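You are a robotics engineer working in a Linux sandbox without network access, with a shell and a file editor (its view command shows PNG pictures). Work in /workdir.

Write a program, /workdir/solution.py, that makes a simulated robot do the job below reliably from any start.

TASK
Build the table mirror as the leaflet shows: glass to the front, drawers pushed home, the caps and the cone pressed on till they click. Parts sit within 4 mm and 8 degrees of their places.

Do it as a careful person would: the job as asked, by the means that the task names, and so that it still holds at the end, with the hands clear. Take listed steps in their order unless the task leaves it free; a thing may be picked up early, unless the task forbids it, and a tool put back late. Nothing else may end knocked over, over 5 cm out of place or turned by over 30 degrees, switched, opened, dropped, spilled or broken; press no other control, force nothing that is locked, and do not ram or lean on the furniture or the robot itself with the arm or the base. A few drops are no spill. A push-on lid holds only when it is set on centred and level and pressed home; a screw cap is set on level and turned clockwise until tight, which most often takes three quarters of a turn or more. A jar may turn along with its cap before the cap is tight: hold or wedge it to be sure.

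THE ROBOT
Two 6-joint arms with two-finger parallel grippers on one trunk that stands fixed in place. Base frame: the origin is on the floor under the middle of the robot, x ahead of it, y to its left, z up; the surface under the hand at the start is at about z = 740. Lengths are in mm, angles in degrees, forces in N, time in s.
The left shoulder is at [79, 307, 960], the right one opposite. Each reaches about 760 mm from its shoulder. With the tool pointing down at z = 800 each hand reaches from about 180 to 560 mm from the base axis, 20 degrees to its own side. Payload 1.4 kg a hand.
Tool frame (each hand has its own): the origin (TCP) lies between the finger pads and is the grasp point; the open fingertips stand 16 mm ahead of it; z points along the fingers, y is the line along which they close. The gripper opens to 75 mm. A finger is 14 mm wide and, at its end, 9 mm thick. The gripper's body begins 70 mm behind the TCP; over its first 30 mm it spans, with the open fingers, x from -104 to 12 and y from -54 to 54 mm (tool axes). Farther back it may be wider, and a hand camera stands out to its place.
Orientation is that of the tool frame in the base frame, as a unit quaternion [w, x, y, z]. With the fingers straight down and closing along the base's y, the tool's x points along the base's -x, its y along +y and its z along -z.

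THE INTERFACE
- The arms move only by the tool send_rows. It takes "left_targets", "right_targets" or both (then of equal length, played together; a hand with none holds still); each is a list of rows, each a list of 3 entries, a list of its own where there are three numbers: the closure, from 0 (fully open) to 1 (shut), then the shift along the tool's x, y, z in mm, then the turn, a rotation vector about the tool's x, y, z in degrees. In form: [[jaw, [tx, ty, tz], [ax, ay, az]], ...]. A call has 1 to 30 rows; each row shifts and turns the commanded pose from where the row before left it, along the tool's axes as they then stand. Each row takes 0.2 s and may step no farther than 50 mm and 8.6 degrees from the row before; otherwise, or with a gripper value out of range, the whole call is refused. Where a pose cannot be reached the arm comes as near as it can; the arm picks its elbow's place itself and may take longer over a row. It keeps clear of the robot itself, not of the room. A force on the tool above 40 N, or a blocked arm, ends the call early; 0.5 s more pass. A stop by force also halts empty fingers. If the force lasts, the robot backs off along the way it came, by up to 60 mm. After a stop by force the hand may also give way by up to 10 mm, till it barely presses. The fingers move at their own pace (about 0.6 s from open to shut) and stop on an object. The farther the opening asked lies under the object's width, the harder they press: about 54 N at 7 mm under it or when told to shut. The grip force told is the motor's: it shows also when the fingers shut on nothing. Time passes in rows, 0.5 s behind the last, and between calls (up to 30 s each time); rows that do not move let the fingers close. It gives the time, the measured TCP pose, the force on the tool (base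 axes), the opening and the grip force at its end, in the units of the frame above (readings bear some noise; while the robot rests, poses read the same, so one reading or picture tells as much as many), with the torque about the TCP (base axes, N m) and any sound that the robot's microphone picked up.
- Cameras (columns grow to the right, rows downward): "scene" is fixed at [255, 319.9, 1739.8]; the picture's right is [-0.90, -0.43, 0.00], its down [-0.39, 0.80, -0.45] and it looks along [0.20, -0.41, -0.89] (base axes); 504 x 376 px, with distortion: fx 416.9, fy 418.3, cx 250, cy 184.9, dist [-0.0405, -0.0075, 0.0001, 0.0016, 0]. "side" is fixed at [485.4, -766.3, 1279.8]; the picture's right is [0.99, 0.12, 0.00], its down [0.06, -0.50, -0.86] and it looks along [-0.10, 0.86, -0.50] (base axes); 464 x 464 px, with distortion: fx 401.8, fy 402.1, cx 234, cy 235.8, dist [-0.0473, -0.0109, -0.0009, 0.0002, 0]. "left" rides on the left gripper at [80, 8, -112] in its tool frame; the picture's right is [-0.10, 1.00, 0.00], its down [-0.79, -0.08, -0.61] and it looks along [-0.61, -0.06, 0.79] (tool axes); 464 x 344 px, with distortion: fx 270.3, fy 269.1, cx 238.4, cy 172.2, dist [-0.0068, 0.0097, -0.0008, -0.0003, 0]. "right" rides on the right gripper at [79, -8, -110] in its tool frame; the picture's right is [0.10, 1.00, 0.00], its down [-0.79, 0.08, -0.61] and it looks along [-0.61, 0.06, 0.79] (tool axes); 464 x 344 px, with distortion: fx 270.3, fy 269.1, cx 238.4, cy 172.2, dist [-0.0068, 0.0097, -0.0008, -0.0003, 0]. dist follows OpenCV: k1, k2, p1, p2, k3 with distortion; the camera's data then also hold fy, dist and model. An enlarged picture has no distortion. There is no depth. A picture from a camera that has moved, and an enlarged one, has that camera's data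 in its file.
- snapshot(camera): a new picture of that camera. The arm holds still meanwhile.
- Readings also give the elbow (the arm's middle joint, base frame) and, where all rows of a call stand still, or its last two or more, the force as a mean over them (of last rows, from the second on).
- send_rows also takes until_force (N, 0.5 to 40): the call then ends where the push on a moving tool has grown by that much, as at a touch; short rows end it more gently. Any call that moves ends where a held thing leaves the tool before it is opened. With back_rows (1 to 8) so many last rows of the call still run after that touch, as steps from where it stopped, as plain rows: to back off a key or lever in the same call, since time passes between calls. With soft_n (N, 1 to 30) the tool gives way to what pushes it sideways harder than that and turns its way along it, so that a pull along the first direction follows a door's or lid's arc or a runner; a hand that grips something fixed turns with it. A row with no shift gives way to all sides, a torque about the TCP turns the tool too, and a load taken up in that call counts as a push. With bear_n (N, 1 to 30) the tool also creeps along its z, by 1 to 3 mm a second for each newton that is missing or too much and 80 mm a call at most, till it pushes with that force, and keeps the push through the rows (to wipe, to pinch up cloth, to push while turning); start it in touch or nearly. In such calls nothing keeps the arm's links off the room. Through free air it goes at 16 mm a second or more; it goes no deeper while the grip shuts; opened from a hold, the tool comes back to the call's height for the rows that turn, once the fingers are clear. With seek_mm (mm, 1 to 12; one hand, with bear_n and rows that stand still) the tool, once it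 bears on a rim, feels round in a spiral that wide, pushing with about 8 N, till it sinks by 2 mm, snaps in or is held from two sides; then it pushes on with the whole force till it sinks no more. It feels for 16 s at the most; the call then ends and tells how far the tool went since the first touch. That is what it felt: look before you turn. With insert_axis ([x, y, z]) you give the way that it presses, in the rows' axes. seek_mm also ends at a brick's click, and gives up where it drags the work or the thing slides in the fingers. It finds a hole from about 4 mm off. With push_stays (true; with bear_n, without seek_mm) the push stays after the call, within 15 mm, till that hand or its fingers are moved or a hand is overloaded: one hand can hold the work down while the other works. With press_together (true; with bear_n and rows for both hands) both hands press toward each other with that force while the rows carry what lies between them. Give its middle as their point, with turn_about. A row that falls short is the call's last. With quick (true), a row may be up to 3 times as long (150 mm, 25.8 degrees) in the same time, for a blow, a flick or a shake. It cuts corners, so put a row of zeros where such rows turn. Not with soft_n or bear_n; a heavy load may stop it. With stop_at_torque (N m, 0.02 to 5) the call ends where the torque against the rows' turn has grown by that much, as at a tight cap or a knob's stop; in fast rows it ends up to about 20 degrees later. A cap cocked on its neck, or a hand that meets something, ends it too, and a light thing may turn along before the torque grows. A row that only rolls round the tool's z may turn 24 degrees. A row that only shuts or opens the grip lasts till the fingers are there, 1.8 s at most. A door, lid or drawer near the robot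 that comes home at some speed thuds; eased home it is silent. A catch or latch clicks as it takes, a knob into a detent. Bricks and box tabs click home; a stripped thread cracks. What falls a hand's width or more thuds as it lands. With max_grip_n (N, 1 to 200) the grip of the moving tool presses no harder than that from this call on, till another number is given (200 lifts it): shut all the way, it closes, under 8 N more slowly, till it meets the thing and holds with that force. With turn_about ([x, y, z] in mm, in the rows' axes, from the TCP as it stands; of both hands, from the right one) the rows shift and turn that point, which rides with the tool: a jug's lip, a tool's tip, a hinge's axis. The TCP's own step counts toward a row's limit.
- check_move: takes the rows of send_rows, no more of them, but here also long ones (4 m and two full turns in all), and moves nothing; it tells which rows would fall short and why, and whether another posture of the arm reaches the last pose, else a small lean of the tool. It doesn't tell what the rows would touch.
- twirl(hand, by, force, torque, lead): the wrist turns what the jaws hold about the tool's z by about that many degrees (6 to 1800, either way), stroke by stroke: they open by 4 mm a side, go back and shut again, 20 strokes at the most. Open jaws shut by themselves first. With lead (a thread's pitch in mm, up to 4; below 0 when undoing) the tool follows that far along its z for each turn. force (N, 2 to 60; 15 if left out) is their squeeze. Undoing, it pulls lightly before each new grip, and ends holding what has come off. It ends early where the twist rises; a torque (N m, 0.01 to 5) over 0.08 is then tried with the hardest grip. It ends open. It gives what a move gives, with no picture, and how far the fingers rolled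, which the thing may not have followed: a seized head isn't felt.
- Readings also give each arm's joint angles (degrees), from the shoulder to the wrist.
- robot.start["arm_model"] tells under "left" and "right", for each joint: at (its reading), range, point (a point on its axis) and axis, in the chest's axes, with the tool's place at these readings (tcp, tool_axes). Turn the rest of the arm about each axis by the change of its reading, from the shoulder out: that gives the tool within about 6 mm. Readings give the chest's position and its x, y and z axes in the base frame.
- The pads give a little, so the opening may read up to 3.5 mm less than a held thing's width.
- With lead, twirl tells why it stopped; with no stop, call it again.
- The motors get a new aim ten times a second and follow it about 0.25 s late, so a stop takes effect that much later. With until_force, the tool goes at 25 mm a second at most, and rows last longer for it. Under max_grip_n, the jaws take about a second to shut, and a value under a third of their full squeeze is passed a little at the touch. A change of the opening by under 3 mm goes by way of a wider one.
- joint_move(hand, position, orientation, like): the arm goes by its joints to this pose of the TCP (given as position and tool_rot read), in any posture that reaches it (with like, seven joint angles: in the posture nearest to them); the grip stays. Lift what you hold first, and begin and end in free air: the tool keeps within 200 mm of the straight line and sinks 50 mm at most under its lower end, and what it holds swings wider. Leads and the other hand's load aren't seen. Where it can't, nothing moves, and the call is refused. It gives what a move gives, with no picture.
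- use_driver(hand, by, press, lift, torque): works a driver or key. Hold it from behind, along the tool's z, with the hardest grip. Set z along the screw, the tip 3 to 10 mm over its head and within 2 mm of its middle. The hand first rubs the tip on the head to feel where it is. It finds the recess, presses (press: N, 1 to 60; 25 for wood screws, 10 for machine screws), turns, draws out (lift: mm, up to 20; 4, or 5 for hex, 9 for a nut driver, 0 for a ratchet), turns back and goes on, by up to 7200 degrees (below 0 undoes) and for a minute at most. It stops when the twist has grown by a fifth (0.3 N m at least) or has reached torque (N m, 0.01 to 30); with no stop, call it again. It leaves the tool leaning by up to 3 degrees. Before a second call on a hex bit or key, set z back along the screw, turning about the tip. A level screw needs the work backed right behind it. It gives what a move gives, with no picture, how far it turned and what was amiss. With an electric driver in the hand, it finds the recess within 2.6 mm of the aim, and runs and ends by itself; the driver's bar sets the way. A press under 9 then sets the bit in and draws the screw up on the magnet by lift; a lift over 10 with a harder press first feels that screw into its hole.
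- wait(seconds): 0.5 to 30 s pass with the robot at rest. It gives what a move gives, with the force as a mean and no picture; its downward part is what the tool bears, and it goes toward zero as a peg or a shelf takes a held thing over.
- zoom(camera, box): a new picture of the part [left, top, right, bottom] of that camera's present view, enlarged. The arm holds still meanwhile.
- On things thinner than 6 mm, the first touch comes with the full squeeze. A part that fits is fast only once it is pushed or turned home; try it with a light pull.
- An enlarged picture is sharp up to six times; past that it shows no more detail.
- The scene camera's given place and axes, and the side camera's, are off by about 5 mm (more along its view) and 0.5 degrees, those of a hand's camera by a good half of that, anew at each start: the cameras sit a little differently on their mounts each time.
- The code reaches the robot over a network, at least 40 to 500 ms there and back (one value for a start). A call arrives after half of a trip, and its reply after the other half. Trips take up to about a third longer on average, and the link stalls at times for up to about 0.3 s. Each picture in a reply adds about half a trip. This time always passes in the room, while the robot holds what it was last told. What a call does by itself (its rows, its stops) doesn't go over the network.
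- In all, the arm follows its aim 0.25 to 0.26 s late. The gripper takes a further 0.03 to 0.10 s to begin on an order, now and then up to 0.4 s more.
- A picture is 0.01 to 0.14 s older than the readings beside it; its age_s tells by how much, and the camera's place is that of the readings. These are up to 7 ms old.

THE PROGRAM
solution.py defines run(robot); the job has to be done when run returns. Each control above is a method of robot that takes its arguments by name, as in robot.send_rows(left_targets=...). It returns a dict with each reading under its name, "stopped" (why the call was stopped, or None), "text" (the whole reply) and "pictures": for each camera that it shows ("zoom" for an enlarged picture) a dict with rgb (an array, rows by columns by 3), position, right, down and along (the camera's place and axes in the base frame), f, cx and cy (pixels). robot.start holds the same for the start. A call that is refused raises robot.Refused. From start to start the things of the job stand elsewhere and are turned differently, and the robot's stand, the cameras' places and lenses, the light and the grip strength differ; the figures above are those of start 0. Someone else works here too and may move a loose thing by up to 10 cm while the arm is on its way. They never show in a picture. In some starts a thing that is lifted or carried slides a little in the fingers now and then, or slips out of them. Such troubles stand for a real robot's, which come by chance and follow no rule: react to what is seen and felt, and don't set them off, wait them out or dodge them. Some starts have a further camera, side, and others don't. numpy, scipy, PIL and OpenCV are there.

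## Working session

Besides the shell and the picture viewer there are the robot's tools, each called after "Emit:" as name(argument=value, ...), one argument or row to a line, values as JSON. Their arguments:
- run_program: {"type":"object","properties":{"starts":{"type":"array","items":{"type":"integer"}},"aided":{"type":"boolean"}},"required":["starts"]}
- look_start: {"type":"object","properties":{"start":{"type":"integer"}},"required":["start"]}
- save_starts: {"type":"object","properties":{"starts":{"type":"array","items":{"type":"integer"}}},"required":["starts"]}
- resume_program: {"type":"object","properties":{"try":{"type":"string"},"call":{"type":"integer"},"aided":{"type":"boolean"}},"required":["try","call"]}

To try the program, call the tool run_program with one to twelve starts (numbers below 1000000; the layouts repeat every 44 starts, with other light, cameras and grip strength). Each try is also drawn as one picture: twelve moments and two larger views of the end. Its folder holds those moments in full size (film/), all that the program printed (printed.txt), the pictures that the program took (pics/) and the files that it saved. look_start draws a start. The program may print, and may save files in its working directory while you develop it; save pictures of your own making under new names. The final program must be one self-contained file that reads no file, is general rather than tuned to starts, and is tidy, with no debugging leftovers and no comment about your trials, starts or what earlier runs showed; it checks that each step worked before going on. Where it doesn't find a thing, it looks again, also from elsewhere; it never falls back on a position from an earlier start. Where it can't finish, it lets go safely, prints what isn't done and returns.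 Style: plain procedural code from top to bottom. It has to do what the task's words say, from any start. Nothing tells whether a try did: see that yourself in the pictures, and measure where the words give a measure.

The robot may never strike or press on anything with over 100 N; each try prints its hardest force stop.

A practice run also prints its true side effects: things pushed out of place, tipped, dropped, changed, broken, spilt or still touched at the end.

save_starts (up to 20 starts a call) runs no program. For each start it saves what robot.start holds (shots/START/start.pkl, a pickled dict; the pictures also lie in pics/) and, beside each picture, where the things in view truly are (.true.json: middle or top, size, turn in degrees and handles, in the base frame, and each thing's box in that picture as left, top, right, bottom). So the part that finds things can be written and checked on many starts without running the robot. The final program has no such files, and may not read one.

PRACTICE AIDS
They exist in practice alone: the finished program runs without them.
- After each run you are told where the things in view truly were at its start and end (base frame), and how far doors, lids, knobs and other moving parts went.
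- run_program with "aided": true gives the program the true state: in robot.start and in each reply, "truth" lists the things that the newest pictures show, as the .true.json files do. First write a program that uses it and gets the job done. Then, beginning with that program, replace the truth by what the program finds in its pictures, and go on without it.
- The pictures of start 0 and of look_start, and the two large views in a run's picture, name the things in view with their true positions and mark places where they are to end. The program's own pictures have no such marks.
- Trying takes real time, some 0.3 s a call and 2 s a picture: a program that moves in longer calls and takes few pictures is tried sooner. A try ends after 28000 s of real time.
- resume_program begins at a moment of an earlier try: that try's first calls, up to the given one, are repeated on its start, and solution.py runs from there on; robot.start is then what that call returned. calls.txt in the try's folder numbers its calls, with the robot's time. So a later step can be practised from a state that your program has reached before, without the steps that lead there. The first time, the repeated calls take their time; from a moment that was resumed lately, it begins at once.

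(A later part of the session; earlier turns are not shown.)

```bash
cd /workdir && cat src/see.py src/find.py
```

```text
from shape import *
from scipy.linalg import block_diag


# ---------------------------------------------------------------- pictures and outline matching

def make_view(pic):
    """A picture without distortion, as a view."""
    rgb = np.ascontiguousarray(pic['rgb'])
    K = np.array([[pic['f'], 0, pic['cx']], [0, pic.get('fy', pic['f']), pic['cy']], [0, 0, 1.0]])
    if pic.get('dist') is not None:
        maps = cv2.initUndistortRectifyMap(K, np.array(pic['dist'], float), None, K, rgb.shape[1::-1], cv2.CV_32F)
        rgb = cv2.remap(rgb, *maps, cv2.INTER_LINEAR, borderMode=cv2.BORDER_REPLICATE)
    u, _, vt = np.linalg.svd(np.c_[pic['right'], pic['down'], pic['along']])
    told = shifted(np.eye(4), pic['position'])
    told[:3, :3] = u @ vt
    return view_of(rgb, K, told)


def view_of(rgb, K, told):
    """A picture with its camera and its gradients."""
    tone = cv2.GaussianBlur(np.log(rgb.astype(np.float32) + 25), (0, 0), 0.8)
    tone = 2.0 * tone - tone.mean(axis=2, keepdims=True)
    gx, gy = (cv2.Sobel(tone, cv2.CV_32F, *d, scale=1 / 8) for d in ((1, 0), (0, 1)))
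    floor = max(0.006, 2.5 * float(np.median(np.sqrt((gx * gx + gy * gy).mean(axis=2)))))
    return {'rgb': rgb, 'K': K, 'told': told, 'cam': told, 'gx': gx, 'gy': gy, 'floor': floor,
            'size': np.array(rgb.shape[1::-1])}


def project(view, pts):
    c = apply(inv(view['cam']), pts)
    depth = np.maximum(c[..., 2], 1.0)
    return c[..., :2] / depth[..., None] * np.diag(view['K'])[:2] + view['K'][:2, 2], depth


def at_height(view, uv, z):
    """Where the rays through the pixels meet a level plane."""
    rays = np.c_[(uv - view['K'][:2, 2]) / np.diag(view['K'])[:2], np.ones(len(uv))] @ view['cam'][:3, :3].T
    eye = view['cam'][:3, 3]
    return eye + rays * ((z - eye[2]) / np.minimum(rays[:, 2], -0.05))[:, None]


def in_picture(view, uv, border=3):
    return ((uv >= border) & (uv <= view['size'] - 1 - border)).all(axis=-1)


def unhidden(view, pts, own, others):
    eye = view['cam'][:3, 3]
    keep = np.arange(len(pts))
    for (shape, T), grow in [(o, -0.25) for o in own] + [(o[:2], o[2]) for o in others]:
        keep = keep[~hidden_by(shape, T, eye, pts[keep], grow)]
    return keep


def outline(view, things, others=(), spacing=4.0, border=3):
    """Points on the edges of (shape, pose) things that the view shows: place, direction, weight, thing."""
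    parts = []
    for k, (shape, T) in enumerate(things):
        sight = unit(apply(inv(T), view['cam'][:3, 3]) - shape['edge'])
        a, b = np.sum(sight * shape['n1'], axis=1), np.sum(sight * shape['n2'], axis=1)
        rim = a * b < 0
        i = np.flatnonzero(rim | (shape['sharp'] & (np.minimum(a, b) > 0.1)))
        pts, way = apply(T, shape['edge'][i]), shape['way'][i] @ T[:3, :3].T
        uv, depth = project(view, pts)
        span = np.linalg.norm(project(view, pts + way)[0] - uv, axis=1) * shape['length'][i]
        span[~in_picture(view, uv, border) | (depth < 20)] = 0
        chosen = np.diff(np.cumsum(np.minimum(span / spacing, 1)) // 1, prepend=0) > 0
        weight = np.where(rim[i], 1.0, 0.5) * np.clip(span / spacing, 1, 3)
        parts.append(np.c_[pts, way, weight, np.full(len(i), k)][chosen])
    rows = np.vstack(parts)
    rows = rows[unhidden(view, rows[:, :3], things, others)]
    return rows[:, :3], rows[:, 3:6], rows[:, 6], rows[:, 7].astype(int)


def edge_normals(view, pts, way):
    uv = project(view, pts)[0]
    t = unit(project(view, pts + 0.1 * way)[0] - uv)
    return uv, np.c_[-t[:, 1], t[:, 0]]


def edge_strength(view, gx, gy, nx, ny):
    """How clearly there is an edge across the normal, and the raw gradient."""
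    across = np.sqrt(np.mean((gx * nx + gy * ny) ** 2, axis=-1))
    along = np.sqrt(np.mean((gy * nx - gx * ny) ** 2, axis=-1))
    g = np.maximum(across - 1.5 * along, 0)
    return g / (g + 2 * view['floor']), across


def edges_near(view, uv, normal, reach):
    """Offsets (px) and strengths of the edges met along each normal."""
    steps = np.arange(-reach - 1, reach + 2, dtype=np.float32)
    side = np.c_[normal[:, 1], -normal[:, 0]]
    gx = gy = 0
    for s in (-1.5, 0, 1.5):
        at = ((uv + s * side)[:, None] + steps[None, :, None] * normal[:, None]).astype(np.float32)
        gx = gx + cv2.remap(view['gx'], at, None, cv2.INTER_LINEAR) / 3
        gy = gy + cv2.remap(view['gy'], at, None, cv2.INTER_LINEAR) / 3
    strength, g = edge_strength(view, gx, gy, normal[:, 0, None, None], normal[:, 1, None, None])
    a, b, c = g[:, :-2], g[:, 1:-1], g[:, 2:]
    peak = (b > a) & (b >= c) & (strength[:, 1:-1] > 0.2)
    offset = steps[1:-1] + np.where(peak, 0.5 * (a - c) / np.minimum(a - 2 * b + c, -1e-9), 0)
    return offset, np.where(peak, strength[:, 1:-1], 0)


def best_edges(offset, strength, expected, sigma):
    like = strength ** 2 * np.exp(-0.5 * ((offset - expected[:, None]) / sigma[:, None]) ** 2)
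    i, j = np.arange(len(like)), like.argmax(axis=1)
    return offset[i, j], strength[i, j], like[i, j]


def pixel_slopes(view, pts, normal, pivot):
    """Pixels along the normals for each mm of shift and each degree of turn about the pivot."""
    R = view['cam'][:3, :3]
    c = (pts - view['cam'][:3, 3]) @ R
    n = normal * np.diag(view['K'])[:2]
    d = (np.c_[n, -np.sum(n * c[:, :2], axis=1) / c[:, 2]] / c[:, 2:]) @ R.T
    return np.c_[d, np.radians(np.cross(pts - pivot, d))]


def motion(x, pivot):
    return pose(pivot + x[:3], x[3:]) @ pose(-pivot)


def as_vector(M, pivot):
    return np.r_[apply(M, pivot) - pivot, rotvec(M)]


def adjust(views, bodies, slacks, others, pivot, cov, start=None, blur=(3, 2, 1.4, 1.1)):
    """Lay the edges of bodies, each a list of (shape, pose) things, on those in the views of one camera.

    The bodies share one motion about the pivot (covariance cov: the camera's error), and each has one of
    its own about its middle (covariances slacks); start holds first guesses of these motions.
    Gives the motions and their covariances, and each thing's amount of edges in view and matched share.
    """
    prior = block_diag(*[np.linalg.inv(c) for c in [cov] + list(slacks)])
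    pivots = np.array([pivot] + [middle_of(*body[0]) for body in bodies])
    body_of = np.repeat(np.arange(len(bodies)), [len(body) for body in bodies]) + 1
    moves = list(start or [np.eye(4)] * len(pivots))
    info, share, amount = prior, np.zeros(len(body_of)), np.zeros(len(body_of))
    for sigma in blur:
        now = [thing for body, M in zip(bodies, moves[1:]) for thing in moved(moves[0] @ M, body)]
        centres = np.array([apply(M, p) for M, p in zip(moves, pivots)])
        rows = []
        for view in views:
            pts, way, weight, owner = outline(view, now, others)
            if len(pts):
                uv, normal = edge_normals(view, pts, way)
                J = np.zeros((len(pts), len(pivots), 6))
                J[:, 0] = pixel_slopes(view, pts, normal, centres[0])
                J[np.arange(len(pts)), body_of[owner]] = pixel_slopes(
                    view, pts, normal, apply(moves[0], centres[body_of[owner]]))
                noise = np.hypot(0.9, 0.25 * view['K'][0, 0] / project(view, pts)[1])
                rows.append((J.reshape(len(pts), -1), weight, owner, noise)
                            + edges_near(view, uv, normal, int(3 * sigma * noise.max()) + 3))
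        if not rows:
            break
        widest = max(row[4].shape[1] for row in rows)
        rows = [row[:4] + tuple(np.pad(a, ((0, 0), (0, widest - a.shape[1]))) for a in row[4:]) for row in rows]
        J, weight, owner, noise, offset, strength = (np.concatenate(x) for x in zip(*rows))
        x0 = np.concatenate([as_vector(M, p) for M, p in zip(moves, pivots)])
        x = np.zeros(len(x0))
        for _ in range(4):
            found, clear, like = best_edges(offset, strength, J @ x, sigma * noise)
            w = 0.25 * weight * like / noise ** 2
            info = prior + J.T @ (w[:, None] * J)
            x = np.linalg.solve(info, J.T @ (w * found) - prior @ x0)
        moves = [motion(d, p) @ M for d, p, M in zip(x.reshape(-1, 6), centres, moves)]
        fits = np.minimum(clear / 0.5, 1) * np.exp(-0.5 * ((found - J @ x) / (1.3 * noise)) ** 2)
        amount = np.bincount(owner, weight, len(body_of))
        share = np.bincount(owner, weight * fits, len(body_of)) / np.maximum(amount, 1e-6)
    full = np.linalg.inv(info)
    return {'moves': moves, 'covs': [full[i:i + 6, i:i + 6] for i in range(0, len(full), 6)],
            'share': share, 'amount': amount}


def spread(*sigmas):
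    return np.diag(np.square(np.array(sigmas, float)))


def cov_about(cov, T, point):
    """A covariance of motions in the frame T, as one in base axes about the point."""
    J = block_diag(T[:3, :3], T[:3, :3])
    J[:3, 3:] = np.radians(np.cross(T[:3, :3].T, point - T[:3, 3])).T
    return J @ cov @ J.T


EXACT = spread(*[0.001] * 6)


# ---------------------------------------------------------------- coarse search by edges and colours

# log(red / green), log(blue / green) and their spreads
COLOURS = {'white': (0.03, -0.05, 0.05, 0.06), 'felt': (-0.11, -0.16, 0.06, 0.07), 'gold': (0.21, -0.52, 0.12, 0.2),
           'yellow': (0.16, -0.72, 0.11, 0.2), 'blue': (-0.55, 0.3, 0.22, 0.14), 'green': (-0.5, -0.15, 0.16, 0.1),
           'pink': (0.55, 0.17, 0.18, 0.13), 'purple': (0.2, 0.52, 0.12, 0.22), 'rose': (0.3, 0.05, 0.12, 0.08),
           'wood': (0.18, -0.28, 0.08, 0.1), 'black': (0.0, 0.0, 0.12, 0.16)}
DIRECTIONS = 8
LAYER = {name: DIRECTIONS + i for i, name in enumerate(COLOURS)}


def chroma(rgb):
    tone = np.log(cv2.GaussianBlur(rgb.astype(np.float32), (0, 0), 0.7) + 4)
    return tone[..., 0] - tone[..., 1], tone[..., 2] - tone[..., 1], tone.max(axis=2)


def colour_map(view, name):
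    if 'chroma' not in view:
        view['chroma'] = chroma(view['rgb'])
    a, b, light = view['chroma']
    a0, b0, sa, sb = COLOURS[name]
    cast = view.get('cast', (0, 0))
    like = np.exp(-0.5 * (((a - a0 - cast[0]) / sa) ** 2 + ((b - b0 - cast[1]) / sb) ** 2) ** 2 / 3)
    if name == 'black':
        return np.maximum(like * np.clip((4.6 - light) / 0.4, 0, 1), light < 3.3).astype(np.float32)
    dark = 4.1 if name == 'white' else 3.5
    glare = 0.0 if name == 'felt' else 0.5 * (view['rgb'].min(axis=2) > 232)
    return np.maximum(like * np.clip((light - dark) / 0.4, 0, 1), glare).astype(np.float32)


def score_layers(view, soft, masked):
    """Edge strength by direction and likeness to each colour, softened; a rim and the mask say nothing."""
    if 'layers' not in view:
        xx, xy, yy = ((a * b).mean(axis=2) for a, b in ((view['gx'],) * 2, (view['gx'], view['gy']), (view['gy'],) * 2))
        edges = []
        for a in np.arange(DIRECTIONS) * np.pi / DIRECTIONS:
            c, s = float(np.cos(a)), float(np.sin(a))
            across = np.maximum(xx * c * c + 2 * xy * c * s + yy * s * s, 0)
            g = np.maximum(np.sqrt(across) - 1.5 * np.sqrt(np.maximum(xx + yy - across, 0)), 0)
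            edges.append(g * g / (g * g + 4 * view['floor'] ** 2))
        view['layers'] = {0: edges + [colour_map(view, name) for name in COLOURS]}
    if (soft, masked) not in view['layers']:
        disc = cv2.getStructuringElement(cv2.MORPH_ELLIPSE, (2 * int(soft * 0.7) + 1,) * 2)
        layers = [cv2.GaussianBlur(cv2.dilate(m, disc) if i < DIRECTIONS else m, (0, 0), 0.6 * soft)
                  for i, m in enumerate(view['layers'][0])]
        layers = np.pad(np.array(layers, np.float32), ((0, 0), (1, 1), (1, 1)), constant_values=0.3)
        if masked and 'mask' in view:
            layers[:, 1:-1, 1:-1][:, view['mask']] = 0.3
        view['layers'][soft, masked] = layers
    return view['layers'][soft, masked]


def skin_points(view, things, others, count, border=2):
    """Up to count points on each thing's visible skin, with their colours' layers and their things."""
    rows = []
    for k, (shape, T) in enumerate(things):
        sight = unit(apply(inv(T), view['cam'][:3, 3]) - shape['skin'])
        pts = apply(T, shape['skin'])
        uv, depth = project(view, pts)
        facing = np.sum(sight * shape['skin_normal'], axis=1) > 0.2
        i = np.flatnonzero(facing & in_picture(view, uv, border) & (depth > 20))
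        i = i[np.isin(shape['skin_colour'][i], list(LAYER))]
        for colour in np.unique(shape['skin_colour'][i]):
            j = i[shape['skin_colour'][i] == colour]
            j = j[::int(np.sqrt(len(i) * len(j)) / count) + 1]
            rows.append(np.c_[pts[j], np.full(len(j), LAYER[colour]), np.full(len(j), k)])
    rows = np.vstack(rows + [np.zeros((0, 5))])
    rows = rows[unhidden(view, rows[:, :3], things, others)]
    return rows[:, :3], rows[:, 3].astype(int), rows[:, 4].astype(int)


def search(view, things, others, pivot, cov, tries=3000, masked=True, keep=3):
    """The best few (score, motion) for the things, drawn at random with covariance cov.

    They are then improved step by step; with keep 0 the best draw is given as it is.
    """
    rng = np.random.default_rng(1)
    root = np.linalg.cholesky(cov)
    pts, way, weight, _ = outline(view, things, others, 6.0, -30)
    skin, colour, _ = skin_points(view, things, others, 60, -30)
    if len(pts) < 6:
        return []
    thin, lean = slice(None, None, len(pts) // 260 + 1), slice(None, None, len(skin) // 140 + 1)
    pts, way, weight, skin, colour = pts[thin], way[thin], weight[thin], skin[lean], colour[lean]
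    normal = edge_normals(view, pts, way)[1]
    layer = np.r_[np.round(np.arctan2(normal[:, 1], normal[:, 0]) / np.pi * DIRECTIONS).astype(int) % DIRECTIONS, colour]
    slopes = pixel_slopes(view, pts, normal, pivot) @ root
    sight = slopes.T @ slopes / len(pts)
    weight = np.r_[0.6 * weight / weight.sum(), np.full(len(skin), 0.4 / max(len(skin), 1))].astype(np.float32)
    pts = (np.vstack([pts, skin]) - pivot).astype(np.float32)
    back, (width, height), K = inv(view['cam']), view['size'], view['K'].astype(np.float32)

    def scores(z, soft):
        layers = score_layers(view, soft, masked)
        x = z @ root.T
        R = (back[:3, :3] @ Rotation.from_rotvec(np.radians(x[:, 3:])).as_matrix()).astype(np.float32)
        c = R @ pts.T + apply(back, pivot + x[:, :3]).astype(np.float32)[:, :, None]
        depth = np.maximum(c[:, 2], 1)
        u = np.clip(c[:, 0] / depth * K[0, 0] + K[0, 2] + 1.5, 0, width + 1).astype(np.int32)
        v = np.clip(c[:, 1] / depth * K[1, 1] + K[1, 2] + 1.5, 0, height + 1).astype(np.int32)
        return layers[layer, v, u] @ weight - 0.003 * np.sum(z * z, axis=1)

    scatter = np.sqrt(np.trace(sight))
    soft = 6.0 if scatter > 16 else 3.0 if scatter > 5 else 1.5
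    z = np.vstack([np.zeros((1, 6)), 1.2 * rng.standard_normal((tries, 6))])
    first = scores(z, soft)
    if not keep:
        return [(first.max(), motion(root @ z[first.argmax()], pivot))]
    z = z[np.argsort(-first)[:max(3, tries // 150)]]
    while soft >= 1.5:
        step = np.linalg.cholesky(np.linalg.inv(4 * np.eye(6) + sight / (0.6 * soft) ** 2))
        for shrink in (1.0, 1.0, 0.6, 0.35):
            trial = z[:, None] + shrink * rng.standard_normal((len(z), 30, 6)) @ step.T
            trial[:, 0] = z
            s = scores(trial.reshape(-1, 6), soft).reshape(len(z), -1)
            z, best = trial[np.arange(len(z)), s.argmax(axis=1)], s.max(axis=1)
        order = np.argsort(-best)[:max(3, len(z) * 2 // 3)]
        z, best, soft = z[order], best[order], soft / 2
    chosen = []
    for i in range(len(z)):
        if all((z[i] - z[j]) @ sight @ (z[i] - z[j]) > 4 for j in chosen):
            chosen.append(i)
    return [(best[i], motion(root @ z[i], pivot)) for i in chosen[:keep]]


def colour_share(view, things, others):
    """How much of the things' visible skin has the colours that it should have."""
    pts, layer, _ = skin_points(view, things, others, 150)
    if len(pts) < 5:
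        return 0.0
    u, v = np.round(project(view, pts)[0]).astype(int).T
    like = score_layers(view, 1.5, False)[layer, v + 1, u + 1]
    return float(np.average(like, weights=np.bincount(layer)[layer] ** -0.7))


def locate(views, body, others, cov, tries=1500, masked=True):
    """Search for a body round its supposed pose, first in the last view: its motion and how well it fits."""
    pivot = middle_of(*body[0])
    best = {'move': np.eye(4), 'cov': cov, 'share': 0.0, 'amount': 0.0, 'colour': 0.0, 'score': 0.0}
    for _, M in search(views[-1], body, others, pivot, cov, tries, masked):
        fit = adjust(views, [body], [cov], others, pivot, EXACT, [np.eye(4), M], (2, 1.4, 1.1))
        colour = colour_share(views[-1], moved(fit['moves'][1], body), others)
        share = fit['share'] @ fit['amount'] / max(fit['amount'].sum(), 1)
        score = share * (0.3 + 0.7 * colour)
        if score > best['score']:
            best = {'move': fit['moves'][1], 'cov': fit['covs'][1], 'share': share, 'amount': fit['amount'].sum(),
                    'colour': colour, 'score': score}
    return best
from see import *
from parts import *


# ---------------------------------------------------------------- finding the parts in a view

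PLACE, DOUBT = {}, {}      # pose and covariance of each thing that is found
PARTS = ['chest', 'mirror', 'post 1', 'post 2', *DRAWERS, 'dish', 'cone', 'cap 1', 'cap 2']
FOUND = 0.33               # least score of a fit that counts


def thing(name):
    return shape_of(name), PLACE[name]


def screens(but=(), grow=1.5):
    """What may hide a thing, as (shape, pose, margin)."""
    return [thing(name) + (grow,) for name in PLACE if name != 'board' and name not in but]


def covered(view, things, grow):
    """Mask of the pixels on the things' solids."""
    mask = np.zeros(view['rgb'].shape[:2], np.uint8)
    for shape, T in things:
        for solid in shape['solids']:
            uv = np.clip(project(view, apply(T, solid))[0], -5000, 5000)
            cv2.fillConvexPoly(mask, cv2.convexHull(uv.round().astype(np.int32)), 1)
    return cv2.dilate(mask, np.ones((2 * grow + 1,) * 2, np.uint8)) > 0


def set_cast(view, pts):
    """Take the camera's colour cast from the felt that is seen at these points."""
    uv = project(view, pts)[0]
    u, v = uv[in_picture(view, uv)].round().astype(int).T
    a, b, light = (channel[v, u] for channel in chroma(view['rgb']))
    a, b = a - COLOURS['felt'][0], b - COLOURS['felt'][1]
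    felt = (np.abs(a) < 0.11) & (np.abs(b) < 0.12) & (light > 3.7) & (light < 5.2)
    if felt.sum() > 30:
        view['cast'] = (float(np.median(a[felt])), float(np.median(b[felt])))


def felt_points():
    return apply(PLACE['board'], box(np.linspace(-280, 280, 40), np.linspace(-130, 130, 20), (0,)))


def find_board(view):
    """The pose of the rectangle that best matches the felt in the view, or None."""
    cell, n, middle = 5.0, 301, np.array([450.0, 0.0, FELT_Z])
    grid = box((np.arange(n) - n // 2) * cell, (np.arange(n) - n // 2) * cell, (0,))
    felt, best = colour_map(view, 'felt') - 0.3, (-1.0, None)
    for yaw in np.arange(-135.0, -44.0, 3.0):
        T = pose(middle, (0, 0, yaw))
        at = project(view, apply(T, grid))[0].reshape(n, n, 2).astype(np.float32)
        fill = cv2.blur(cv2.remap(felt, at, None, cv2.INTER_LINEAR), (int(300 / cell), int(600 / cell)))
        best = max(best, (fill.max(), T @ pose(grid[fill.argmax()])), key=lambda b: b[0])
    fit = locate([view], [(SHAPES['board'], best[1])], [], spread(10, 10, 2, 0.3, 0.3, 2), 3000)
    return fit['move'] @ best[1] if best[0] > 0.1 and fit['score'] > 0.2 else None


def support(shape, T):
    """The pose let down on the felt or the table, and its doubt in height and tilt."""
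    corners = apply(T, shape['corners'])
    over = (np.abs(apply(inv(PLACE['board']), corners)[:, :2]) - (300, 150)).max(axis=1)
    down = shifted(T, (0, 0, -corners[:, 2].min() + shape['feet'] * max(T[2, 2], 0)))
    if over.max() < 8 or over.min() > 0:
        return shifted(down, (0, 0, FELT_Z if over.min() < 0 else TABLE_Z)), (0.3, 0.4, 0.4)
    tilt = 0.6 * np.degrees(np.arctan(8 / np.ptp(shape['corners'][:, :2], axis=0).min() * 2))
    return shifted(down, (0, 0, FELT_Z - 2)), (2.0, tilt, tilt)


def blobs(view, colour, size, height, count):
    """Where the most of a colour lies that no known thing accounts for, near the board."""
    like = colour_map(view, colour) * ~covered(view, [s[:2] for s in screens()], 1)
    if 'mask' in view:
        like *= ~view['mask']
    rows, cols = like.shape
    pixels = box(np.arange(cols), np.arange(rows), (0,))[:, :2]
    where = at_height(view, pixels, FELT_Z + height)
    local = apply(inv(PLACE['board']), where)
    near = (np.abs(local[:, :2]) < (WHITE_REACH if colour == 'white' else REACH)).all(axis=1)
    scale = view['K'][0, 0] / np.median(project(view, where[near])[1]) if near.any() else 1.0
    fine, coarse = (cv2.GaussianBlur(like, (0, 0), s * size * scale) for s in (0.3, 0.8))
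    like = (fine - 0.8 * coarse) * near.reshape(cols, rows).T
    peaks = (like == cv2.dilate(like, np.ones((int(0.8 * size * scale) | 1,) * 2, np.uint8))) & (like > 0.06)
    peaks = np.flatnonzero(peaks.T)
    return where[peaks[np.argsort(-like.T.ravel()[peaks])[:count]]]


REACH, WHITE_REACH = (420, 330), (330, 215)


def guesses(view, name):
    """Poses, with covariances, in which a thing may stand."""
    shape, kind = shape_of(name), kind_of(name)
    out = []
    if kind in STAND_SEATS:
        return [(PLACE['stand'] @ seat, spread(1.5, 1.5, 0.5, 2, 2, 2)) for seat in STAND_SEATS[kind]]
    colour, size, height, step = SEARCHED[kind]
    for spot in blobs(view, colour or name.split()[0], size, height, 3 if step < 360 else 8):
        for yaw in np.arange(0, 360, step):
            T = pose(turn=(0, 0, yaw))
            T, (dz, *tilt) = support(shape, shifted(T, spot - apply(T, shape['middle'])))
            out.append((T, spread(0.15 * size + 2, 0.15 * size + 2, dz, *tilt, 0.4 * step if step < 360 else 0.01)))
    return out


def seek(view, name):
    """Search the whole view for a thing; gives its score, pose and covariance."""
    shape, others = shape_of(name), screens([name])
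    taken = [middle_of(*thing(other)) for other in PLACE if other not in (name, 'board', 'stand')]
    ranked = []
    for T, cov in guesses(view, name):
        if all(np.linalg.norm(middle_of(shape, T) - p) > 12 for p in taken):
            for score, M in search(view, [(shape, T)], others, middle_of(shape, T), cov, 300, keep=0):
                ranked.append((score, M @ T, cov))
    ranked.sort(key=lambda r: -r[0])
    best = (0.0, None, None)
    tried = []
    for _, T, cov in ranked:
        if len(tried) == 5 or any(np.less(gap_between(T, other), (8, 25)).all() for other in tried):
            continue
        tried.append(T)
        fit = locate([view], [(shape, T)], others, cov, 600)
        best = max(best, (fit['score'], fit['move'] @ T, fit['cov']), key=lambda b: b[0])
    return best


def joined(tiles, pts, mm_per_px):
    """One view of the space round the points, upright to the board, from pictures of one fixed camera."""
    eye, middle = tiles[0]['cam'][:3, 3], (pts.min(axis=0) + pts.max(axis=0)) / 2
    along = unit(middle - eye)
    down = unit(np.cross(along, PLACE['board'][:3, 0]))
    cam = shifted(np.eye(4), eye)
    cam[:3, :3] = np.c_[np.cross(down, along), down, along]
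    f = np.linalg.norm(middle - eye) / mm_per_px
    c = apply(inv(cam), pts)
    uv = f * c[:, :2] / c[:, 2:]
    K = np.array([[f, 0, -uv[:, 0].min()], [0, f, -uv[:, 1].min()], [0, 0, 1]])
    size = tuple(int(n) for n in np.ptp(uv, axis=0))
    total = weight = 0
    for tile in tiles:
        H = K @ cam[:3, :3].T @ tile['cam'][:3, :3] @ np.linalg.inv(tile['K'])
        inset = [np.minimum(np.arange(n), np.arange(n)[::-1]) for n in tile['size'][::-1]]
        w = (np.minimum.outer(*inset).clip(0, 25) * (tile['K'][0, 0] / f) ** 6).astype(np.float32)
        w = cv2.warpPerspective(w, H, size)[..., None] + 1e-12
        total = total + w * cv2.warpPerspective(tile['rgb'], H, size, flags=cv2.INTER_CUBIC, borderMode=cv2.BORDER_REPLICATE)
        weight = weight + w
    return view_of((total / weight).astype(np.uint8), K, cam)
```

```bash
cd /workdir && cat src/head.txt src/geo.py src/kin.py src/cell.py
```

```text
"""Build the table mirror as the leaflet shows.

The fixed camera finds the parts by laying their shapes on its pictures. The hand cameras then tell where
the hands truly are, and guide each part into its seat.
"""
import cv2
import numpy as np
from scipy.linalg import block_diag
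from scipy.spatial import ConvexHull
from scipy.spatial.transform import Rotation
import numpy as np
import cv2
from scipy.spatial.transform import Rotation


# ---------------------------------------------------------------- rigid motions (mm, degrees)

def rot(vec):
    return cv2.Rodrigues(np.radians(np.asarray(vec, float)))[0]


def rotvec(R):
    return np.degrees(Rotation.from_matrix(R[:3, :3]).as_rotvec())


def pose(p=(0, 0, 0), turn=(0, 0, 0)):
    T = np.eye(4)
    T[:3, :3] = rot(turn)
    T[:3, 3] = p
    return T


def inv(T):
    out = np.eye(4)
    out[:3, :3] = T[:3, :3].T
    out[:3, 3] = -T[:3, :3].T @ T[:3, 3]
    return out


def apply(T, pts):
    return np.asarray(pts, float) @ T[:3, :3].T + T[:3, 3]


def shifted(T, d):
    out = T.copy()
    out[:3, 3] += d
    return out


def unit(v):
    v = np.asarray(v, float)
    return v / np.maximum(np.linalg.norm(v, axis=-1, keepdims=True), 1e-9)


def yaw_of(T):
    return np.degrees(np.arctan2(T[1, 0] - T[0, 1], T[0, 0] + T[1, 1]))


def tilt_of(T):
    return np.degrees(np.arccos(np.clip(T[2, 2], -1, 1)))


def wrap(a, period=360.0):
    return (a + period / 2) % period - period / 2


def gap_between(A, B):
    """Distance and angle between two poses."""
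    return np.linalg.norm(A[:3, 3] - B[:3, 3]), np.linalg.norm(rotvec(inv(A) @ B))


def blend(A, B, s):
    T = A @ pose(turn=s * rotvec(inv(A) @ B))
    T[:3, 3] = (1 - s) * A[:3, 3] + s * B[:3, 3]
    return T


def tool_down(p, heading=0.0, pitch=0.0, roll=0.0):
    """Tool pose whose camera faces along heading; pitch leans the fingers that way, roll sideways."""
    return pose(p, (0, 0, heading)) @ pose(turn=(roll, 0, 0)) @ pose(turn=(0, 180 - pitch, 0))
from geo import *


# ---------------------------------------------------------------- arm kinematics

SIDE = {'left': 1.0, 'right': -1.0}
BASE_X, BASE_Y, BASE_Z, SHOULDER_OUT = 60.0, 300.0, 960.0, 20.0
UPPER_ARM, FOREARM, WRIST_LINK = 264.0, (245.0, 60.0), 74.0
WRIST_IN_TOOL = np.array([-44.0, 0.0, -166.3])
JOINT_LOW = np.array([-148.0, -88.0, 23.0, -88.0, 2.0, -118.0])
JOINT_HIGH = np.array([173.0, 118.0, 175.0, 88.0, 178.0, 118.0])
TOOL_AT_REST = np.diag([-1.0, 1.0, -1.0])
PARKED = np.array([-35.0, -25.0, 120.0, 85.0, 90.0, 0.0])


def links(hand, q):
    """Frames of the six links, each at its joint, and then the tool's."""
    s = SIDE[hand]
    T1 = pose((BASE_X, s * BASE_Y, BASE_Z), (0, 0, -s * q[0]))
    T2 = T1 @ pose((SHOULDER_OUT, 0, 0), (0, q[1], 0))
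    T3 = T2 @ pose((0, 0, UPPER_ARM), (0, q[2] - 90, 0))
    T4 = T3 @ pose((FOREARM[0], 0, FOREARM[1]), (0, q[3] - 90, 0))
    T5 = T4 @ pose((0, 0, -WRIST_LINK), (s * (q[4] - 90), 0, 0))
    T6 = T5 @ pose(turn=(0, 0, s * q[5]))
    return [T1, T2, T3, T4, T5, T6, T6 @ pose(turn=(0, 180, 0)) @ pose(-WRIST_IN_TOOL)]


def forward(hand, q):
    return links(hand, q)[-1]


def inverse(hand, T):
    """Joint angles for a tool pose, or for an array of them; out of reach, the elbow's is past its limit."""
    s = SIDE[hand]
    x, y, z = np.moveaxis(T[..., :3, :3] @ WRIST_IN_TOOL + T[..., :3, 3] - (BASE_X, s * BASE_Y, BASE_Z), -1, 0)
    az = np.arctan2(y, x)
    M = T[..., :3, :3] @ TOOL_AT_REST
    ahead = np.cos(az) * M[..., 0, 2] + np.sin(az) * M[..., 1, 2]
    aside = np.cos(az)[..., None] * M[..., 1, :] - np.sin(az)[..., None] * M[..., 0, :]
    pitch = np.arctan2(ahead, M[..., 2, 2])
    lean = -np.arcsin(np.clip(aside[..., 2], -1, 1))
    spin = np.arctan2(aside[..., 0], aside[..., 1])
    r = np.hypot(x, y) + WRIST_LINK * np.sin(pitch) - SHOULDER_OUT
    h = z + WRIST_LINK * np.cos(pitch)
    fore = np.hypot(*FOREARM)
    c = (r * r + h * h - UPPER_ARM ** 2 - fore ** 2) / (2 * UPPER_ARM * fore)
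    bend = np.arccos(np.clip(c, -1, 1)) - 2 * np.maximum(c - 1, 0)
    q2 = np.arctan2(r, h) - np.arctan2(fore * np.sin(bend), UPPER_ARM + fore * np.cos(bend))
    q3 = bend + np.arctan2(FOREARM[1], FOREARM[0])
    q4 = wrap(pitch - q2 - q3 + np.pi, 2 * np.pi)
    return np.degrees(np.stack([-s * az, q2, q3, q4, np.pi / 2 + s * lean, s * spin], axis=-1))


def margin_of(q):
    """Degrees from the nearest joint limit."""
    return np.minimum(q - JOINT_LOW, JOINT_HIGH - q).min(axis=-1)
from find import *
from kin import *


# ---------------------------------------------------------------- the robot, and where its hands truly are

JOB = {}       # the robot, its last readings, its cameras
ARM = {}       # for each hand: its calibration, its camera's mount, the opening asked
HELD = {}      # the part in a hand: hand, name, pose in the tool's frame and its covariance
SEATED = []    # the parts that are on the chest
ROOM_MIDDLE = pose((400, 0, FELT_Z))
DRIFT = 0.2    # degrees by which a joint's error wanders with the posture


class Trouble(Exception):
    """A step did not go as planned."""


def command(control, **arguments):
    try:
        reply = getattr(JOB['robot'], control)(**arguments)
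    except JOB['robot'].Refused as refusal:
        raise Trouble(f'the robot refused: {refusal}')
    if 'left_position' in reply:
        JOB['now'] = reply
    return reply


def read_pose(hand):
    w, x, y, z = JOB['now'][hand + '_tool_rot']
    T = shifted(np.eye(4), JOB['now'][hand + '_position'])
    T[:3, :3] = Rotation.from_quat([x, y, z, w]).as_matrix()
    return T


def read_joints(hand):
    return inverse(hand, read_pose(hand))


def read_gap(hand):
    return JOB['now'][hand + '_finger_gap']


def errors_of(x):
    """Joint, tool and base errors in a calibration vector."""
    return x[:6] + x[6:12], pose(x[12:15], x[15:18]), ROOM_MIDDLE @ pose(x[18:21], x[21:]) @ inv(ROOM_MIDDLE)


def pose_at(hand, q, x=None):
    """The tool's true pose at these joint readings."""
    joints, tool, base = errors_of(ARM[hand]['x'] if x is None else x)
    return base @ forward(hand, q + joints) @ tool


def joints_for(hand, T):
    """The joint readings that truly give this tool pose, or these."""
    joints, tool, base = errors_of(ARM[hand]['x'])
    return inverse(hand, inv(base) @ T @ inv(tool)) - joints


def tool_pose(hand):
    return pose_at(hand, read_joints(hand))


def begin(robot):
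    for store in (JOB, ARM, HELD, SEATED, PLACE, DOUBT):
        store.clear()
    JOB.update(robot=robot, now=robot.start, lens={}, fix={})
    command('wait', seconds=0.5)
    for hand in SIDE:
        told = take_view(hand)['told']
        ARM[hand] = {'x': np.zeros(24), 'q': read_joints(hand), 'mount': inv(read_pose(hand)) @ told, 'gap': 75.0,
                     'P': spread(*[2.5] * 6, *[DRIFT] * 6, 2, 2, 3, 0.4, 0.4, 0.4, 9, 9, 5, 0.4, 0.4, 0.6)}


def hand_doubt(hand, pivot):
    """How the tool moves, about the pivot, with each number of the calibration; this ages with the posture."""
    arm, q = ARM[hand], read_joints(hand)
    fade = np.ones(24)
    fade[6:12] = np.exp(-0.02 - np.abs(q - arm['q']).max() / 25)
    arm['x'], arm['q'] = arm['x'] * fade, q
    arm['P'] = arm['P'] * np.outer(fade, fade) + np.diag(DRIFT ** 2 * (1 - fade ** 2))
    back = inv(pose_at(hand, q))
    return np.array([as_vector(pose_at(hand, q, arm['x'] + 0.1 * d) @ back, pivot) / 0.1 for d in np.eye(24)]).T


def learn(hand, H, error, cov):
    """Take in a measured error of the tool's pose, with the covariance that is left of it."""
    arm = ARM[hand]
    before = H @ arm['P'] @ H.T
    gain = arm['P'] @ H.T @ np.linalg.inv(before)
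    arm['x'] = arm['x'] + gain @ error
    arm['P'] = arm['P'] - gain @ (before - cov) @ gain.T


# ---------------------------------------------------------------- looking

def camera_pose(camera, told):
    return tool_pose(camera) @ ARM[camera]['mount'] if camera in ARM else JOB['fix'].get(camera, np.eye(4)) @ told


def take_view(camera, box=None):
    if box is None:
        view = make_view(command('snapshot', camera=camera)['pictures'][camera])
    else:
        view = make_view(command('zoom', camera=camera, box=[int(round(b)) for b in box])['pictures']['zoom'])
    view['cam'] = camera_pose(camera, view['told'])
    view['cast'] = JOB['lens'].get(camera, (0, 0))
    return view


def zoom_on(camera, wide, pts, most=3.5):
    """An enlarged view that holds the points."""
    uv = np.clip(project(wide, pts)[0], 0, wide['size'])
    size = wide['size'] * np.clip((np.ptp(uv, axis=0) / wide['size']).max() * 1.2, 1 / most, 1)
    corner = np.clip((uv.min(axis=0) + uv.max(axis=0) - size) / 2, 0, wide['size'] - size)
    return take_view(camera, np.r_[corner, corner + size])


def load_of(hand, T):
    """What the hand at pose T carries, as a list of (shape, pose)."""
    return [(shape_of(HELD['name']), T @ HELD['T'])] if HELD.get('hand') == hand else []


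def bodies(apart):
    """Lists of the names that move as one, beginning with those asked for apart."""
    names = list(apart) + [name for name in PLACE if name not in apart and name not in SEATED]
    return [[name] + [n for n in SEATED if name == 'chest' and n not in apart] for name in names]


def leeway(name, across, turn):
    """A covariance for a thing that may have been pushed about on what it stands on."""
    upright = kind_of(name) in ROUND and PLACE[name][2, 2] > 0.9
    return spread(across, across, 0.15 * across, 0.15 * turn, 0.15 * turn, 0.01 if upright else turn)


def settle_on(group, move, cov):
    for name in group:
        PLACE[name] = move @ PLACE[name]
    DOUBT[group[0]] = cov + leeway(group[0], 0.6, 0.4)


def match_room(views, groups, slacks, others, pivot, cov, start):
    things = [[thing(name) for name in group] for group in groups]
    fit = adjust(views, things, slacks, others, pivot, cov, start)
    fit['matched'] = fit['share'] @ fit['amount']
    fit['of'] = {name: (s, a) for name, s, a in zip(sum(groups, []), fit['share'], fit['amount'])}
    return fit


def look(hand, names=(), near=None, slack=None):
    """Find the hand's camera among the known things, the named ones from it, and what the hand holds.

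    near gives points worth an enlarged view, slack a covariance to add to the first named thing's.
    Gives the names that were found, or None if the view fits nothing.
    """
    T = tool_pose(hand)
    pivot = apply(T, (-20, 0, -100))
    H = hand_doubt(hand, pivot)
    cov = H @ ARM[hand]['P'] @ H.T
    T, wide = tool_pose(hand), take_view(hand)
    hand_parts = gripper_at(T, read_gap(hand))
    wide['mask'] = covered(wide, hand_parts + load_of(hand, T), 3)
    others = [part + (2.0,) for part in hand_parts + load_of(hand, T)]
    groups = bodies(names)
    slacks = [DOUBT[group[0]] for group in groups]
    if slack is not None:
        slacks[0] = slacks[0] + slack
    starts = [M for _, M in search(wide, [thing(name) for name in PLACE], others, pivot, 1.5 * cov, 4000, keep=2)]
    fits = [match_room([wide], groups, slacks, others, pivot, cov, [M] + [np.eye(4)] * len(groups)) for M in starts]
    fit = max(fits, key=lambda f: f['matched'], default=None)
    if fit is None or fit['matched'] < max(25, 0.35 * fit['amount'].sum()):
        return None
    shared, moves, found = fit['moves'][0], fit['moves'], []
    set_cast(wide, apply(shared, felt_points()))
    JOB['lens'][hand] = wide['cast']
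    for i, name in enumerate(names):
        body = [thing(n) for n in groups[i]]
        around = [(shape, shared @ pose_, grow) for shape, pose_, grow in screens(groups[i])]
        seen = locate([wide], moved(shared, body), others + around, slacks[i] + leeway(name, 4, 3))
        if seen['score'] > FOUND and seen['amount'] > 8:
            found.append(name)
            moves[i + 1] = inv(shared) @ seen['move'] @ shared
            step = as_vector(moves[i + 1], middle_of(*body[0]))
            slacks[i] = slacks[i] + np.outer(step, step)
    views = [wide]
    if found and near is None:
        near = apply(moves[1] @ PLACE[names[0]], shape_of(names[0])['corners'])
    if near is not None and len(near):
        views.append(zoom_on(hand, wide, apply(shared, near)))
    fit = match_room(views, groups, slacks, others, pivot, cov, moves)
    if HELD.get('hand') == hand:
        find_held(views, T, [part + (1.0,) for part in hand_parts]
                  + [(shape, fit['moves'][0] @ pose_, grow) for shape, pose_, grow in screens()])
    learn(hand, H, as_vector(inv(fit['moves'][0]), pivot), fit['covs'][0])
    for i, name in enumerate(names):
        if name in found:
            settle_on(groups[i], fit['moves'][i + 1], fit['covs'][i + 1])
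    return found


def find_held(views, T, others):
    """Measure how the held part lies in the fingers; it may have slid there."""
    part = load_of(HELD['hand'], T)
    middle = middle_of(*part[0])
    usual, slid = (cov_about(c, T, middle) for c in (HELD['cov'], HELD['cov'] + spread(5, 0.1, 5, 0.1, 9, 0.1)))
    fit, wider = (locate(views, part, others, cov, tries, False) for cov, tries in ((usual, 600), (slid, 3000)))
    if wider['score'] > fit['score'] + 0.06:
        fit = wider
    HELD['seen'] = fit['score'] > FOUND
    if HELD['seen']:
        HELD['T'] = inv(T) @ fit['move'] @ T @ HELD['T']


def tune_mount(hand, cov):
    """Correct the camera's mount by where it sees the fingers; gives the covariance that is left."""
    wide, T = take_view(hand), tool_pose(hand)
    parts = gripper_at(T, read_gap(hand))
    tips = apply(T, box((-20, 8), (-read_gap(hand) / 2 - 8, read_gap(hand) / 2 + 8), (-25, 15)))
    if cov is None:
        cov = cov_about(spread(3.5, 3.5, 3.5, 0.25, 0.25, 0.25), wide['cam'], middle_of(*parts[0]))
    fit = locate([zoom_on(hand, wide, tips), wide], parts[:2], [parts[2] + (2.0,)], cov, 2500, False)
    if fit['share'] < 0.6:
        return cov
    ARM[hand]['mount'] = inv(T) @ inv(fit['move']) @ wide['cam']
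    return 2 * fit['cov']


def overview(camera):
    """A fixed camera's sharp view of the board and the table round it."""
    wide = take_view(camera)
    if 'board' not in PLACE:
        PLACE['board'] = find_board(wide)
        if PLACE['board'] is None:
            del PLACE['board']
            return None
    ground = apply(PLACE['board'], box(np.linspace(-370, 370, 20), np.linspace(-200, 280, 13), (0,)))
    above = apply(PLACE['board'], box((-300, 300), (-150, 150), (130,)))
    uv = project(wide, ground)[0]
    uv = uv[in_picture(wide, uv)]
    size = wide['size'] * min(1, 1.15 * wide['K'][0, 0] / project(wide, PLACE['board'][:3, 3])[1])
    counts = np.ceil((np.ptp(uv, axis=0) - 4) / (size - 4)).astype(int)
    tiles = [wide]
    for x, y, _ in box(*(np.linspace(a, b, n) for a, b, n in zip(uv.min(axis=0), uv.max(axis=0) - size, counts)), (0,)):
        corner = np.clip((x, y), 0, wide['size'] - size)
        if ((uv > corner + 6) & (uv < corner + size - 6)).all(axis=1).any():
            tiles.append(take_view(camera, np.r_[corner, corner + size]))
    view = joined(tiles, np.vstack([ground, above]), 1.2)
    set_cast(view, felt_points())
    JOB['lens'][camera] = view.get('cast', (0, 0))
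    if camera not in JOB['fix']:
        DOUBT.setdefault('board', spread(10, 10, 0.05, 0.02, 0.02, 2))
        groups, eye, cov = bodies(['board']), view['cam'][:3, 3], spread(6, 6, 9, 0.5, 0.5, 0.5)
        starts = search(view, [thing(name) for name in PLACE], [], eye, cov, keep=1)
        fit = match_room([view], groups, [DOUBT[group[0]] for group in groups], [], eye, cov,
                         [starts[0][1]] + [np.eye(4)] * len(groups))
        JOB['fix'][camera] = inv(fit['moves'][0])
        view['cam'] = JOB['fix'][camera] @ view['cam']
        PLACE['board'], DOUBT['board'] = fit['moves'][1] @ PLACE['board'], spread(0.7, 0.7, 0.1, 0.03, 0.03, 0.1)
    return view


def take_stock(view, names):
    """See that the named things are where they were, and search the view for the others."""
    for name in [name for name in names if name in PLACE and name not in SEATED]:
        group = bodies([name])[0]
        fit = locate([view], [thing(n) for n in group], screens(group), DOUBT[name] + leeway(name, 3, 2))
        if fit['score'] > FOUND:
            settle_on(group, fit['move'], fit['cov'])
        elif name not in ('chest', 'stand'):
            del PLACE[name]
        elif name == 'chest':
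            riders = {n: inv(PLACE[name]) @ PLACE.pop(n) for n in group[1:]}
            score, T, cov = seek(view, name)
            if score > FOUND:
                settle_on([name], T @ inv(PLACE[name]), cov)
            PLACE.update({n: PLACE[name] @ seat for n, seat in riders.items()})
    for name in [name for name in names if name not in PLACE]:
        score, T, cov = seek(view, name)
        if score > FOUND:
            PLACE[name] = T
            settle_on([name], np.eye(4), cov)
```

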